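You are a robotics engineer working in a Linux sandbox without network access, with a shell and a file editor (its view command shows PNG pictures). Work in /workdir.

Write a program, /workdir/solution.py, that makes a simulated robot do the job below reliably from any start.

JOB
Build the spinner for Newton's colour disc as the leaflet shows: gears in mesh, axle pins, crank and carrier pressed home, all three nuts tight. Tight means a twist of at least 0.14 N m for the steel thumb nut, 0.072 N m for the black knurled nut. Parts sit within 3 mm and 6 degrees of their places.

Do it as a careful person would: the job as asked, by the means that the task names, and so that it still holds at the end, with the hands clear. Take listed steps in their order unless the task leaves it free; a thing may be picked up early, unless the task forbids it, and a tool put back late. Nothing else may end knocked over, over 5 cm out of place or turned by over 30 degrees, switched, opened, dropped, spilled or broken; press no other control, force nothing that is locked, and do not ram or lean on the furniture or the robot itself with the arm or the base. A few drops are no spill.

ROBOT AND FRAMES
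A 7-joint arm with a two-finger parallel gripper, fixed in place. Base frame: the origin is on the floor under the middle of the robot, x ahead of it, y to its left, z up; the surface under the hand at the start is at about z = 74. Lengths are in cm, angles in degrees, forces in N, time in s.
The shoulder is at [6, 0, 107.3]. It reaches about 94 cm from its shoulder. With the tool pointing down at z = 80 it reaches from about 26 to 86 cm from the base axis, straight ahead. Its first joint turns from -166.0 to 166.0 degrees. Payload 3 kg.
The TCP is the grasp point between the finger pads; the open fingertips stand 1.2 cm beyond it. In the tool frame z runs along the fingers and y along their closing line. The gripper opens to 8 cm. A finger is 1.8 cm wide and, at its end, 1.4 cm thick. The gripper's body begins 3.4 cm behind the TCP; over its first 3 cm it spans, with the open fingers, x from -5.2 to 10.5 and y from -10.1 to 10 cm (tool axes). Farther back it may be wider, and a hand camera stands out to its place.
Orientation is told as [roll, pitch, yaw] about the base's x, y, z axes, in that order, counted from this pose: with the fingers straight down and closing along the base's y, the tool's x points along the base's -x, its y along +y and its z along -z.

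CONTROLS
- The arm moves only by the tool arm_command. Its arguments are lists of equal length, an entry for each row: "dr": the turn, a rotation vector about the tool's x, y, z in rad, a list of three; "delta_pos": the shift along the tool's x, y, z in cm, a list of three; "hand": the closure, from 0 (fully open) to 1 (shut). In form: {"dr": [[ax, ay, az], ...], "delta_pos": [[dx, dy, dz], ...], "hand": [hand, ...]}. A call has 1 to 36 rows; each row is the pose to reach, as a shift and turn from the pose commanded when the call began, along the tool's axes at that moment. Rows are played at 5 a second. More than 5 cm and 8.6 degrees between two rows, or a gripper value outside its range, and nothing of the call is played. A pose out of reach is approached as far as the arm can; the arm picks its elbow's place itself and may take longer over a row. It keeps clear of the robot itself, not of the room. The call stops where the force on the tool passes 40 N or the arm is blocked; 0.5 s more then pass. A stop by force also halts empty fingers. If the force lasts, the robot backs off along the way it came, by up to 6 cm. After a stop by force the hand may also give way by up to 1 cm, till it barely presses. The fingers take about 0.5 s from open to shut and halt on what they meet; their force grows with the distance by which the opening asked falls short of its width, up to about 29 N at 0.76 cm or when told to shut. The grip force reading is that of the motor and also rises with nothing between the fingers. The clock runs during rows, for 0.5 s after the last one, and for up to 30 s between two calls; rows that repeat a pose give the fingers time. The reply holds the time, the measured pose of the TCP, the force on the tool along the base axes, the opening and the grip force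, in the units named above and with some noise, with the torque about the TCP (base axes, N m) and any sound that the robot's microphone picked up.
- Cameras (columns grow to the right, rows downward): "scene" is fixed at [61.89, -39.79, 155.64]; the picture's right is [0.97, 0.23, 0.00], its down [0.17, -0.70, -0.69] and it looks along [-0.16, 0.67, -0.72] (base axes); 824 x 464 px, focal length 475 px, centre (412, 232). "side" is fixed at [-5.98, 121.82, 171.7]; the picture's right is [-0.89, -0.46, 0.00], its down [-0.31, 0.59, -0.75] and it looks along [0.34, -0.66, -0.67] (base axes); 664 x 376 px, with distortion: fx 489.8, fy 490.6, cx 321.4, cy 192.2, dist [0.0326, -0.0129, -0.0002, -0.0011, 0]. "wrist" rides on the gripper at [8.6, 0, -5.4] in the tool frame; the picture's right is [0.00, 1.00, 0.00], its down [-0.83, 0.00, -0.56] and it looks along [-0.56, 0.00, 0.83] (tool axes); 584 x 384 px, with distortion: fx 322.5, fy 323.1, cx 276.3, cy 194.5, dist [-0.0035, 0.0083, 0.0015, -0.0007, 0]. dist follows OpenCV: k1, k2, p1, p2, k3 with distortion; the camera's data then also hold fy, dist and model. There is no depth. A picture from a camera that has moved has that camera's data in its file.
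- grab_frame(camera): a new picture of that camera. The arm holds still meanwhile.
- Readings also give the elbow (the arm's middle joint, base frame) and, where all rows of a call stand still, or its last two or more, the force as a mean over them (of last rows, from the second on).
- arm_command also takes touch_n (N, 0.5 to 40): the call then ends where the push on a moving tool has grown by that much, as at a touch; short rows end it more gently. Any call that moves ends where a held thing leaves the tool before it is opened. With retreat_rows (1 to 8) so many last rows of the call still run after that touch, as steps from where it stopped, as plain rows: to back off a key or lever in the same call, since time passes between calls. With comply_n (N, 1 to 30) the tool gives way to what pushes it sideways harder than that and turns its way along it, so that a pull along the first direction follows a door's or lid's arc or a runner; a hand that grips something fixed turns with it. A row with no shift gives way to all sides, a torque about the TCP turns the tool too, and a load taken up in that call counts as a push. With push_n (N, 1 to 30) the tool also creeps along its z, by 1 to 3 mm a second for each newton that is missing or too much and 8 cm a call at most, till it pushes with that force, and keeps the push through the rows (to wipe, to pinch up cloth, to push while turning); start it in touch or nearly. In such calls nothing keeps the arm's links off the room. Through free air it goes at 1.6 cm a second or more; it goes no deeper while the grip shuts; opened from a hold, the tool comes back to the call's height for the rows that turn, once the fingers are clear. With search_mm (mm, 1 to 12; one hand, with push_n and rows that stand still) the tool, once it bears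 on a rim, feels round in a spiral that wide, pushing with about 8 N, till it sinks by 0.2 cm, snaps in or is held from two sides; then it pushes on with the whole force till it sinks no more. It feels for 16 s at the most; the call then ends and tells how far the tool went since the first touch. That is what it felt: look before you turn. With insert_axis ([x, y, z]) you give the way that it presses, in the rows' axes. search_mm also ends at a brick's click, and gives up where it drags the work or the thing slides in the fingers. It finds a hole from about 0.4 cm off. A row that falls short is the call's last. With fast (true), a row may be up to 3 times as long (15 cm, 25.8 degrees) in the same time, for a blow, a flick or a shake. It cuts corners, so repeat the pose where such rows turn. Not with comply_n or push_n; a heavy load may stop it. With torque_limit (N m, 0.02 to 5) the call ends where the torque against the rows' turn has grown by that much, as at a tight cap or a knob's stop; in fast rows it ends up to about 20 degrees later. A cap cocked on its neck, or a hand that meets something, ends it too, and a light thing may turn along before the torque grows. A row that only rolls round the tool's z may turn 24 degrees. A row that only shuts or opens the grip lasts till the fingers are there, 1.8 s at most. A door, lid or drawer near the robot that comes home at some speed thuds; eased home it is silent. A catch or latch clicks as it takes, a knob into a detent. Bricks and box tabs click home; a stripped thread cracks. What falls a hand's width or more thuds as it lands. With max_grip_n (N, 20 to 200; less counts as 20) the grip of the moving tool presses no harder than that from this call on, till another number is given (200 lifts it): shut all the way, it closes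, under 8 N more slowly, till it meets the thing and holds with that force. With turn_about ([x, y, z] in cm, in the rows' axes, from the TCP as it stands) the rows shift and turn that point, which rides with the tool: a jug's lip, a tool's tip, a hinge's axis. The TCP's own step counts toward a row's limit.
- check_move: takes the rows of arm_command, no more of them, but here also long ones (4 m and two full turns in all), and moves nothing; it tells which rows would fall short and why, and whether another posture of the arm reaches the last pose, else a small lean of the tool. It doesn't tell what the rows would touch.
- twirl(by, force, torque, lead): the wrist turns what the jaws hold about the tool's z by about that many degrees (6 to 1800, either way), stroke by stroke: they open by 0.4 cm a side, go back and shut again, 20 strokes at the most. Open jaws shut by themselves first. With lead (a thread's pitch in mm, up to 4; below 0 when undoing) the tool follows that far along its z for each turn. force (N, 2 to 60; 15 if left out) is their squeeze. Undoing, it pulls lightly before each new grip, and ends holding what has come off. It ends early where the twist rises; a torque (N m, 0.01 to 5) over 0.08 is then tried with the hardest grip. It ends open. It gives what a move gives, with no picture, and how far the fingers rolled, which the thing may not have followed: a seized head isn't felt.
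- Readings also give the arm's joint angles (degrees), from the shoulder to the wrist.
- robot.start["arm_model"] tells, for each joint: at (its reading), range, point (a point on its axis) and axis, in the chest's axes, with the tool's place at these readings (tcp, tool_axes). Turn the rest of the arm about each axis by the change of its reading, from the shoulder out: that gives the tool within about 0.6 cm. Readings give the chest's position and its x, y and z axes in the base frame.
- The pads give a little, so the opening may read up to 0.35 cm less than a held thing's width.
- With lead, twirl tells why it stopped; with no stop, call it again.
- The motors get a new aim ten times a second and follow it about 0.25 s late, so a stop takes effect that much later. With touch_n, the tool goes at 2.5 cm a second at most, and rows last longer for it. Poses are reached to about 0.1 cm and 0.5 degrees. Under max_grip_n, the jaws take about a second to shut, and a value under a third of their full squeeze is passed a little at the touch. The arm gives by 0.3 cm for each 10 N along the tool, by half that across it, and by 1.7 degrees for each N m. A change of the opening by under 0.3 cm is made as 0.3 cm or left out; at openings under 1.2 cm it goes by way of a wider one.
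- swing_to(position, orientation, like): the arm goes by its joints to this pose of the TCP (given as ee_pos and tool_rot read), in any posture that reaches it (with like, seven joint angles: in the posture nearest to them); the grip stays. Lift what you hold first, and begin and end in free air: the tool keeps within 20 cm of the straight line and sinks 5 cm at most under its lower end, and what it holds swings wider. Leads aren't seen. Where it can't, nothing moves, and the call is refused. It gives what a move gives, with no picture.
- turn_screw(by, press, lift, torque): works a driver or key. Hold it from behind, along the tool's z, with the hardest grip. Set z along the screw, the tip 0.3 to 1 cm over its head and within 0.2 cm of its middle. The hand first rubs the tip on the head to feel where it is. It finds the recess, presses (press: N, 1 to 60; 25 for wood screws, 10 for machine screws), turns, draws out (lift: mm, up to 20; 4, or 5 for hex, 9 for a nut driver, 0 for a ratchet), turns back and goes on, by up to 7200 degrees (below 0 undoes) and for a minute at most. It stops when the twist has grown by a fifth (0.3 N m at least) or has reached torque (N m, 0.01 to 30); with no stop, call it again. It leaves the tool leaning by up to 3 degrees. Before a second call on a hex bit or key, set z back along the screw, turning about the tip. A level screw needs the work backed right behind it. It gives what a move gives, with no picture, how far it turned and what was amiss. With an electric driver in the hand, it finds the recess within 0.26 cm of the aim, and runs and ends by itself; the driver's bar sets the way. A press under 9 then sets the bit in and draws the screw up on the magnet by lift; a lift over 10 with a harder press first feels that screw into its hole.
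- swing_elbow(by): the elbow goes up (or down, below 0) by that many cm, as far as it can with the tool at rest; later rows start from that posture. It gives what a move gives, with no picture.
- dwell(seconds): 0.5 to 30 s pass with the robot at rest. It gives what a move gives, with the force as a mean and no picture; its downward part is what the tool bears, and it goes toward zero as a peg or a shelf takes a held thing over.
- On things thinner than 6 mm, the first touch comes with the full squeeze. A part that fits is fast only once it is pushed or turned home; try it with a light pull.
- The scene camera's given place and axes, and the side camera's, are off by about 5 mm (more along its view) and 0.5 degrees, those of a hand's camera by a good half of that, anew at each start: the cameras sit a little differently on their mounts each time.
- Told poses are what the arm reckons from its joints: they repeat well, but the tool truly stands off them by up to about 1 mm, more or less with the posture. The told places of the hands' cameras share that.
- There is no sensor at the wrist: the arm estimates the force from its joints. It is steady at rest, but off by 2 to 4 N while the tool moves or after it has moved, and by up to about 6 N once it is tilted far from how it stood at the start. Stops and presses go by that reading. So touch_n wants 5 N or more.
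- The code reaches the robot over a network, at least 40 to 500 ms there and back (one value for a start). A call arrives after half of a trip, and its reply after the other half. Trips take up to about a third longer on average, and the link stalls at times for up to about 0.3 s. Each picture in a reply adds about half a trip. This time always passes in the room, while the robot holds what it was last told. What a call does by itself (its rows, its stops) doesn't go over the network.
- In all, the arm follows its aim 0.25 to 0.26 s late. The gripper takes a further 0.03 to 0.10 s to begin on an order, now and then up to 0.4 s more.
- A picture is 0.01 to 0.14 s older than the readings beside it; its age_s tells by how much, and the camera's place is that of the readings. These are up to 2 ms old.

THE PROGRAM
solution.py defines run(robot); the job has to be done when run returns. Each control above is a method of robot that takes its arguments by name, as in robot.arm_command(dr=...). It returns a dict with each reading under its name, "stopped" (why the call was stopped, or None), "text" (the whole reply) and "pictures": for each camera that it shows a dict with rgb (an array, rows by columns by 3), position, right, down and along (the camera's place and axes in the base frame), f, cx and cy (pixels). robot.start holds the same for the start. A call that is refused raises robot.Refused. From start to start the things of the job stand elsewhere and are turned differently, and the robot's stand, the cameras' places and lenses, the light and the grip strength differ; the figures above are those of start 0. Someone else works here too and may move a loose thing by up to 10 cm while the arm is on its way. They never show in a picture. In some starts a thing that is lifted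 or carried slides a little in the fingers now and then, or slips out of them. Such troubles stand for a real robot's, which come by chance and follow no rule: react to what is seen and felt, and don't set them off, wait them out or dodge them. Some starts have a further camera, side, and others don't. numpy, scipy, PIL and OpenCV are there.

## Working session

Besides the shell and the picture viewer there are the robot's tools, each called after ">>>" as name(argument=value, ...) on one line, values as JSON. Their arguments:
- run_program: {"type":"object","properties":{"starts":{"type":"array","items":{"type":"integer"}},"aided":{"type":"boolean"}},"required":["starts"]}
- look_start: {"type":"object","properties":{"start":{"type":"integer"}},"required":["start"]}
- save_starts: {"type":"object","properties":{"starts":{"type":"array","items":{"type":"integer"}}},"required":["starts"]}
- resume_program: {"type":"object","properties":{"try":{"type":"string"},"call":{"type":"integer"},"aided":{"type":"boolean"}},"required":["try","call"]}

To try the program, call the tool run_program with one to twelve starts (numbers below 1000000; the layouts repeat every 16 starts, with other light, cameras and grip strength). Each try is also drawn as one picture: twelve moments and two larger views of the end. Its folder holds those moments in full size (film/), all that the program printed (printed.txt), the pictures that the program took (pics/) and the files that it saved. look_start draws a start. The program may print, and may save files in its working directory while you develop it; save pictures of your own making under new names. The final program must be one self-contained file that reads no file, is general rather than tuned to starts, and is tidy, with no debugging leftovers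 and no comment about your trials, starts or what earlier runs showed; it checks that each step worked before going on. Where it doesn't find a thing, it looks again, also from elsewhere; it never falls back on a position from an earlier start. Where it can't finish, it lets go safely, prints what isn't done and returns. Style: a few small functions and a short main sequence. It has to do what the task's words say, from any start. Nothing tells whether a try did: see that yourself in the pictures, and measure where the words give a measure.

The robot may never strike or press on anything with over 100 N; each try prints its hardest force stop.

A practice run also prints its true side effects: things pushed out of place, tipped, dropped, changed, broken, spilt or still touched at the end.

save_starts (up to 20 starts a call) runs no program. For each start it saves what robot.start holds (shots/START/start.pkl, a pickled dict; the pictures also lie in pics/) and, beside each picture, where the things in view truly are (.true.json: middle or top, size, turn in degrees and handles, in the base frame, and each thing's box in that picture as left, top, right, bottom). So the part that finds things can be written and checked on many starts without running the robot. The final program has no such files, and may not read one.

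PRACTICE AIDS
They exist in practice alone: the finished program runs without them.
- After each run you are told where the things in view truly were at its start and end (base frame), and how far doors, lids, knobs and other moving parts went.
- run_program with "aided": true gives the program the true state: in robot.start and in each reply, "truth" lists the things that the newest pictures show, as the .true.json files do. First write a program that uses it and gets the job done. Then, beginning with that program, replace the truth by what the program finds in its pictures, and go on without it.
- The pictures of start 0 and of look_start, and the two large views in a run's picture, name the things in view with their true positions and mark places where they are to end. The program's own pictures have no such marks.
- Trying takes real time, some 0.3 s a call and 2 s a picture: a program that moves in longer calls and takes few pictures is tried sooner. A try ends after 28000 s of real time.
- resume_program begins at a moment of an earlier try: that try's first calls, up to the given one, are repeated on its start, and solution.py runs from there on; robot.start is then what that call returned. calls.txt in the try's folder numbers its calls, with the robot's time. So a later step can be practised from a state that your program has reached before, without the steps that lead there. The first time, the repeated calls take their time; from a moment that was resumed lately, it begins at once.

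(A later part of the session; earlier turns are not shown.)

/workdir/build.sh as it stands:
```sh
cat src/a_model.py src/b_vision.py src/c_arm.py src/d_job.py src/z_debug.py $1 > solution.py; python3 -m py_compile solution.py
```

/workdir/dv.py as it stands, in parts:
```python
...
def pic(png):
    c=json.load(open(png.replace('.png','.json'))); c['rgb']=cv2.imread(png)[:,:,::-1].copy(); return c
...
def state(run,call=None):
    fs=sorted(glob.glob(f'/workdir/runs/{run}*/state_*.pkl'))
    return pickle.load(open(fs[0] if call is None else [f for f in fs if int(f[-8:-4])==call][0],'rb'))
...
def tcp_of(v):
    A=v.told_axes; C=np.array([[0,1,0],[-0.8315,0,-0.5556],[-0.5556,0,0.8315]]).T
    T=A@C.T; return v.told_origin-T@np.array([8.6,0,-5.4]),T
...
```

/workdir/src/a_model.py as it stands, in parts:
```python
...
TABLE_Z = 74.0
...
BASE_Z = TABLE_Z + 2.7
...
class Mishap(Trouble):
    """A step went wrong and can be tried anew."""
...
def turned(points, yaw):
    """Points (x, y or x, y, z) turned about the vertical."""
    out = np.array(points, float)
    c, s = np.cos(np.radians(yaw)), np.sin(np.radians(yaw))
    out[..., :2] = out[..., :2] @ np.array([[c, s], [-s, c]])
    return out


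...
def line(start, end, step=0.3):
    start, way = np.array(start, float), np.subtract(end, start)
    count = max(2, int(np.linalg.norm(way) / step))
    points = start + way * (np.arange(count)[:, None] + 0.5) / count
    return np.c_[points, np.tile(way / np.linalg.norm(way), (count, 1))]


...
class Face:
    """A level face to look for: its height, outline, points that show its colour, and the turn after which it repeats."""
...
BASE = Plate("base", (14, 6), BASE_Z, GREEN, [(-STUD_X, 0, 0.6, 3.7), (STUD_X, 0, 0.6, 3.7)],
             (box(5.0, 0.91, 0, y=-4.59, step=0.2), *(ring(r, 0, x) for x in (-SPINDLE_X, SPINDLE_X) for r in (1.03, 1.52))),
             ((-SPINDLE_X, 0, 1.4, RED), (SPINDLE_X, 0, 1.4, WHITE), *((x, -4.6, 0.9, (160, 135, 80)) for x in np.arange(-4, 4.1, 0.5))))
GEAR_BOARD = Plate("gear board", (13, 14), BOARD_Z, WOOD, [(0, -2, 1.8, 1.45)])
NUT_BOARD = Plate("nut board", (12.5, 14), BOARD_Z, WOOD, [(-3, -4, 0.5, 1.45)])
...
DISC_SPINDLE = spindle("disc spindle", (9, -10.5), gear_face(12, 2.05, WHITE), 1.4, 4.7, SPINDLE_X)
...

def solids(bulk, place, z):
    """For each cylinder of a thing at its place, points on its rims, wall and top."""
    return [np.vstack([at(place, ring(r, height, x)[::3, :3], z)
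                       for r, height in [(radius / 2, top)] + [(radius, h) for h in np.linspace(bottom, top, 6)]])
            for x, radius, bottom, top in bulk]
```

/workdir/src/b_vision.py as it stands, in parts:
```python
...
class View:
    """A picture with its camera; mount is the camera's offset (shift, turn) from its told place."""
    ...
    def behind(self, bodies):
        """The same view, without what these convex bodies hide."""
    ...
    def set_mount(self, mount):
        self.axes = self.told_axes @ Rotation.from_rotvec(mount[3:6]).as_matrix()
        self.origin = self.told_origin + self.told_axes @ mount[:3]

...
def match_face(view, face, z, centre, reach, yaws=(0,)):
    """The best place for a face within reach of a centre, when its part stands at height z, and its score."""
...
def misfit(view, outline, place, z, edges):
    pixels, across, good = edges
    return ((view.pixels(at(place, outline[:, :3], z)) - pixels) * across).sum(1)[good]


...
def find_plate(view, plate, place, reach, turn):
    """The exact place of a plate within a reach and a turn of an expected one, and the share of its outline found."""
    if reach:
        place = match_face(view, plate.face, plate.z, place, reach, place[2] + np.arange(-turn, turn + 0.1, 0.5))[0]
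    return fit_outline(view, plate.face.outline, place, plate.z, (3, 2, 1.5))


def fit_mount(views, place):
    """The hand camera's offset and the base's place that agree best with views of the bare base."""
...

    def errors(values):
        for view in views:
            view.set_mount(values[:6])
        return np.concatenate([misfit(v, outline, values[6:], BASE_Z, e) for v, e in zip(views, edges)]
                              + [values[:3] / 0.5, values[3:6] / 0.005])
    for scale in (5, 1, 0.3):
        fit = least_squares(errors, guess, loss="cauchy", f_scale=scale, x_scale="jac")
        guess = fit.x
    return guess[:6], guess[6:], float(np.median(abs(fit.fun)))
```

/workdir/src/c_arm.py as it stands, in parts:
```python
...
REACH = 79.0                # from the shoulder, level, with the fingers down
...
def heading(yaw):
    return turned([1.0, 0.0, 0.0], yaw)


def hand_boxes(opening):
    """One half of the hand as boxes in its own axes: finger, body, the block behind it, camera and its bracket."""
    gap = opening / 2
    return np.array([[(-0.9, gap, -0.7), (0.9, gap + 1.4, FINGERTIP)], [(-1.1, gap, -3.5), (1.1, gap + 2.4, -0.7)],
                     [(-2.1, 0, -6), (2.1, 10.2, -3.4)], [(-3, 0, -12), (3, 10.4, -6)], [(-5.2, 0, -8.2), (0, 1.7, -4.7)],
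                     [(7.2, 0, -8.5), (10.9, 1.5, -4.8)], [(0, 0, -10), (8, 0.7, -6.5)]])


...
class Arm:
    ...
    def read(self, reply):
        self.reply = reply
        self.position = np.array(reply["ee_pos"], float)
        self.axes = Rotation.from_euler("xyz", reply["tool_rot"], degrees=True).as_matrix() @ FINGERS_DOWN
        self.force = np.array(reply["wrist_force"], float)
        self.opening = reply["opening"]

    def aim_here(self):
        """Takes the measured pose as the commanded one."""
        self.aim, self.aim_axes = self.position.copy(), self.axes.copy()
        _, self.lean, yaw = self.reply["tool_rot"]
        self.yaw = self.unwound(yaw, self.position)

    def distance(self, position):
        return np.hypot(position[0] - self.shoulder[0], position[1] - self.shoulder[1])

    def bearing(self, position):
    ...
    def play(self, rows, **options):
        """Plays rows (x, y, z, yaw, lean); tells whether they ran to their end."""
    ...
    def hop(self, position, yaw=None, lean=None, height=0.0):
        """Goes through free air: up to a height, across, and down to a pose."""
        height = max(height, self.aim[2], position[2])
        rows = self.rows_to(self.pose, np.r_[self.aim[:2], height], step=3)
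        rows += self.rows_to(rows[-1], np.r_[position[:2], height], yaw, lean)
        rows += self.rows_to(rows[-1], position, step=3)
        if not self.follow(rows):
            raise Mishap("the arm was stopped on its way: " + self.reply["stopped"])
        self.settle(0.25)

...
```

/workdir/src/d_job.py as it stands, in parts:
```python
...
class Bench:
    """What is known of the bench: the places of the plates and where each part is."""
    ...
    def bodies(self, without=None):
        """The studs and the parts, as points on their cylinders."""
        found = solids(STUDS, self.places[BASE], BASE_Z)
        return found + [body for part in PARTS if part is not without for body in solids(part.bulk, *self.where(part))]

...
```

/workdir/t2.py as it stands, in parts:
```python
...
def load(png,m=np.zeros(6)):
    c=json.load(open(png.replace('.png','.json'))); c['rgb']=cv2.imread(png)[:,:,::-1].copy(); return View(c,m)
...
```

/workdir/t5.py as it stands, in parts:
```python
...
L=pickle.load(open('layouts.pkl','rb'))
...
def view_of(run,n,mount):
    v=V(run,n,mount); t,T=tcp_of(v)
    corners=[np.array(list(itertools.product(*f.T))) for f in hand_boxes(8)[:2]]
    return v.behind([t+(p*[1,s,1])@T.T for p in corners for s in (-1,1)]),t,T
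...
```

View /workdir/v/m.png

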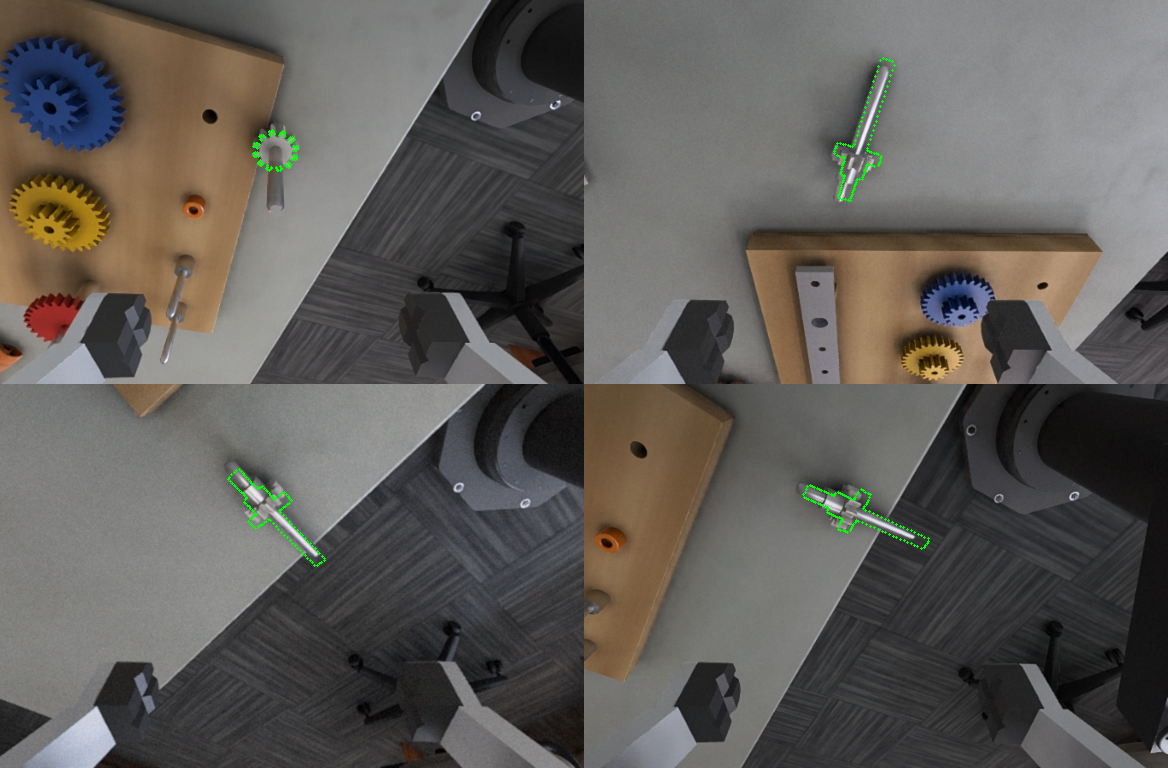

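```bash
cd /workdir && cat > t6.py <<'E'
from t5 import *
def lying_face(part,shaft=0.4,wide=1.0,colour=(160,160,160),st=0.3,g=5.2):
    _,R,_,sR=max(part.bulk,key=lambda b:b[1]); _,r,_,sT=part.bulk[-1]
    slope=(R-r)/max(sT-sR,1)
    pt=lambda s,y:(s-g,y,r+slope*(sT-s))
    rows=[]
    for _,rad,b,t in part.bulk:
        for side in (-1,1):
            rows.append(line(pt(b,side*rad*shaft),pt(t,side*rad*shaft),st))
    _,rad,b,t=part.bulk[2]
    rows+=[line(pt(s,-rad),pt(s,rad),0.15) for s in (b,t)]
    skin=np.vstack([line(pt(sR-0.4,-R+0.2),pt(sR-0.4,R-0.2)),line(pt(0,0),pt(sT,0),1.0)])
    return Face(0,np.vstack(rows),skin,colour,360)
import t5
Fs={'old':t5.lying_face(DISC_SPINDLE),'s.9':lying_face(DISC_SPINDLE,0.9),'s.6':lying_face(DISC_SPINDLE,0.6),'s.6w':lying_face(DISC_SPINDLE,0.6,colour=(185,185,185)),'s.75':lying_face(DISC_SPINDLE,0.75,st=0.4,colour=(175,175,175))}
views=[]
for s,ns in ((8,(26,28,33)),(11,(26,28,30,33,35)),(12,(26,28,30,33,35)),(15,(26,28,31,33,36))):
    run=f'013_start{s}'; st=state(run); mount=st['arm']['mount']; l=L[s]
    b=Bench.__new__(Bench); b.strays={}; b.fitted=[]; b.places={BASE:l['base'],GEAR_BOARD:l['A'],NUT_BOARD:l['B']}
    for n in ns:
        v,t,T=view_of(run,n,mount); views.append((s,v.behind(b.bodies(DISC_SPINDLE)),np.array(l['ds']['centre'])))
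for k,F in Fs.items():
    tr=[];fa=[];d=[]
    for s,v,c in views:
        if s!=8:
            y={11:305,12:218,15:220}[s]; a=match_face(v,F,TABLE_Z,c+2*heading(y),1.5,y+np.arange(-8,9,2)); tr.append(a[1]); d.append(turned(a[0][:2]-c[:2],-y)[0])
        w=v.behind([c+np.array(list(itertools.product((-4,4),(-4,4),(-1,3))))])
        fa.append(match_face(w,F,TABLE_Z,c+[4,4,0],18,range(0,360,10))[1])
    print(k,'true',np.array(tr),'\n    false',np.array(fa),'\n    along',np.array(d))
E
python3 t6.py
```

```text
old true [0.62 0.63 0.61 0.37 0.45 0.44 0.46 0.42 0.4  0.35 0.47 0.45 0.4  0.38 0.36] 
    false [0.31 0.29 0.26 0.35 0.37 0.38 0.32 0.31 0.32 0.3  0.32 0.27 0.26 0.3  0.29 0.31 0.26 0.26] 
    along [1.72 1.75 1.73 1.88 1.86 1.93 1.77 1.8  2.03 1.98 1.68 1.65 1.65 1.83 1.95]
s.9 true [0.61 0.68 0.7  0.41 0.42 0.51 0.6  0.47 0.38 0.39 0.56 0.58 0.5  0.43 0.36] 
    false [0.35 0.34 0.3  0.36 0.4  0.38 0.32 0.25 0.33 0.3  0.29 0.34 0.31 0.35 0.36 0.33 0.28 0.29] 
    along [2.27 2.31 2.27 2.09 2.47 2.33 2.3  2.32 2.62 2.64 1.99 2.15 2.19 2.54 2.84]
s.6 true [0.64 0.66 0.68 0.41 0.42 0.58 0.67 0.58 0.46 0.45 0.6  0.66 0.59 0.42 0.44] 
    false [0.36 0.36 0.3  0.42 0.4  0.41 0.34 0.29 0.33 0.34 0.33 0.36 0.3  0.36 0.35 0.33 0.31 0.32] 
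    along [2.27 2.37 2.3  2.09 2.5  2.34 2.3  2.27 2.9  2.65 1.99 2.16 2.13 2.55 2.79]
s.6w true [0.62 0.65 0.66 0.39 0.41 0.57 0.67 0.57 0.45 0.44 0.58 0.63 0.56 0.4  0.42] 
    false [0.34 0.34 0.29 0.42 0.4  0.41 0.32 0.27 0.31 0.32 0.3  0.33 0.28 0.34 0.33 0.31 0.28 0.31] 
    along [2.27 2.37 2.3  2.07 2.5  2.34 2.32 2.27 2.9  2.65 1.99 2.16 2.13 2.55 2.79]
s.75 true [0.6  0.67 0.69 0.39 0.35 0.53 0.66 0.53 0.41 0.42 0.53 0.64 0.53 0.39 0.38] 
    false [0.33 0.32 0.27 0.41 0.43 0.43 0.3  0.26 0.34 0.29 0.27 0.37 0.28 0.33 0.33 0.31 0.27 0.32] 
    along [2.27 2.32 2.32 2.03 2.53 2.34 2.32 2.27 2.9  2.64 2.07 2.16 2.13 2.54 2.79]
```

```bash
cd /workdir && cp -r src src_v2 && python3 - <<'E'
def sub(path,a,b,n=1):
    s=open(path).read(); assert s.count(a)>=1,(path,a); open(path,'w').write(s.replace(a,b) if n==0 else s.replace(a,b,n))
# ---- model
sub('src/a_model.py','''

def solids(bulk, place, z):''','''

LYING_GRIP = 5.2            # where along its shaft a fallen spindle is gripped
LYING_TILT = 10.0           # it rests on its pinion and its top end


def lying_point(along, aside=0.0):
    """A point of the fallen disc spindle, with x from where it is gripped towards its top."""
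    return along - LYING_GRIP, aside, 0.4 + (7.6 - along) * np.sin(np.radians(LYING_TILT))


def lying_face():
    """The gleam along the spindle, and the faces of its pinion."""
    gleam = [line(lying_point(bottom, side * radius), lying_point(top, side * radius))
             for _, radius, bottom, top in DISC_SPINDLE.bulk for side in (-0.6, 0.6)]
    faces = [line(lying_point(along, -1.4), lying_point(along, 1.4), 0.15) for along in (1.2, 2.05)]
    skin = np.vstack([line(lying_point(1.65, -1.2), lying_point(1.65, 1.2)), line(lying_point(0), lying_point(7.6), 1.0)])
    return Face(0, np.vstack(gleam + faces), skin, (185, 185, 185), 360)


LYING = lying_face()


def solids(bulk, place, z):''')
# ---- vision
sub('src/b_vision.py','''    def errors(values):
        for view in views:
            view.set_mount(values[:6])
        return np.concatenate([misfit(v, outline, values[6:], BASE_Z, e) for v, e in zip(views, edges)]
                              + [values[:3] / 0.5, values[3:6] / 0.005])
    for scale in (5, 1, 0.3):
        fit = least_squares(errors, guess, loss="cauchy", f_scale=scale, x_scale="jac")
''','''    def errors(values, scale):
        for view in views:
            view.set_mount(values[:6])
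        pixels = np.concatenate([misfit(v, outline, values[6:], BASE_Z, e) for v, e in zip(views, edges)])
        return np.r_[scale * np.arctan(pixels / scale), values[:3] / 0.5, values[3:6] / 0.005]
    for scale in (10, 1.5, 0.4):
        fit = least_squares(errors, guess, x_scale="jac", args=(scale,))
''')
# ---- arm
sub('src/c_arm.py','''[(7.2, 0, -8.5), (10.9, 1.5, -4.8)], [(0, 0, -10), (8, 0.7, -6.5)]])''','''[(7.2, 0, -8.5), (10.9, 1.5, -4.8)], [(0, 0, -10), (8, 0.7, -6.5)], [(-5, 0, -25), (5, 5, -12)]])''')
sub('src/c_arm.py','''finger, body, the block behind it, camera and its bracket."""''','''finger, body, the block behind it, camera, bracket and wrist."""''')
sub('src/c_arm.py','''        height = max(height, self.aim[2], position[2])
''','''        if self.distance(position) > REACH + 1.2:
            raise Mishap("the place is out of reach")
        height = max(height, self.aim[2], position[2])
''')
sub('src/c_arm.py','''            self.aim, self.aim_axes = self.position.copy(), self.axes.copy()
            self.play([wanted])
''','''            self.aim, self.aim_axes = self.position.copy(), self.axes.copy()
            turn = Rotation.from_matrix(axes @ self.axes.T).magnitude()
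            if np.linalg.norm(wanted[:3] - self.aim) > 4 or turn > 0.13:
                self.aim_here()
                raise Mishap("the arm did not reach its pose")
            self.play([wanted])
''')
E
cat > t7.py <<'E'
from dv import *
L=pickle.load(open('layouts.pkl','rb'))
for s in (5,8,11,12,15):
    run=f'013_start{s}'; fs=sorted(glob.glob(f'runs/{run}/pics/*_wrist.png'))[4:10]
    views=[]
    for f in fs:
        v=View(pic(f)); t,T=tcp_of(v)
        corners=[np.array(list(itertools.product(*f.T))) for f in hand_boxes(8)[:2]]
        views.append(v.behind([t+(p*[1,k,1])@T.T for p in corners for k in (-1,1)]))
    m,p,e=fit_mount(views,find_plate(views[0],BASE,L[s]['base']+[0.3,0.2,0.5],3,6)[0])
    print(s,m[:3],np.degrees(m[3:]),p,L[s]['base'],round(e,3))
E
python3 t7.py
```

```text
5 [ 0.01 -0.08  0.09] [0.16 0.34 0.16] [ 47.2   53.94 -58.53] [ 47.3  53.9 -58. ] 0.182
8 [ 0.08 -0.14  0.23] [-0.38  0.   -0.01] [  60.13   55.27 -132.41] [  60.3   55.2 -132. ] 0.16
11 [ 0.07 -0.26  0.16] [0.23 0.11 0.06] [  62.11   37.07 -147.63] [  62.1   37.1 -148. ] 0.133
12 [-0.04  0.22 -0.2 ] [-0.25 -0.07 -0.03] [58.81 47.76 76.54] [58.9 47.7 76. ] 0.142
15 [ 0.05  0.17 -0.22] [-0.16 -0.15 -0.04] [ 55.2   45.52 -97.74] [ 55.2  45.5 -97. ] 0.138
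```

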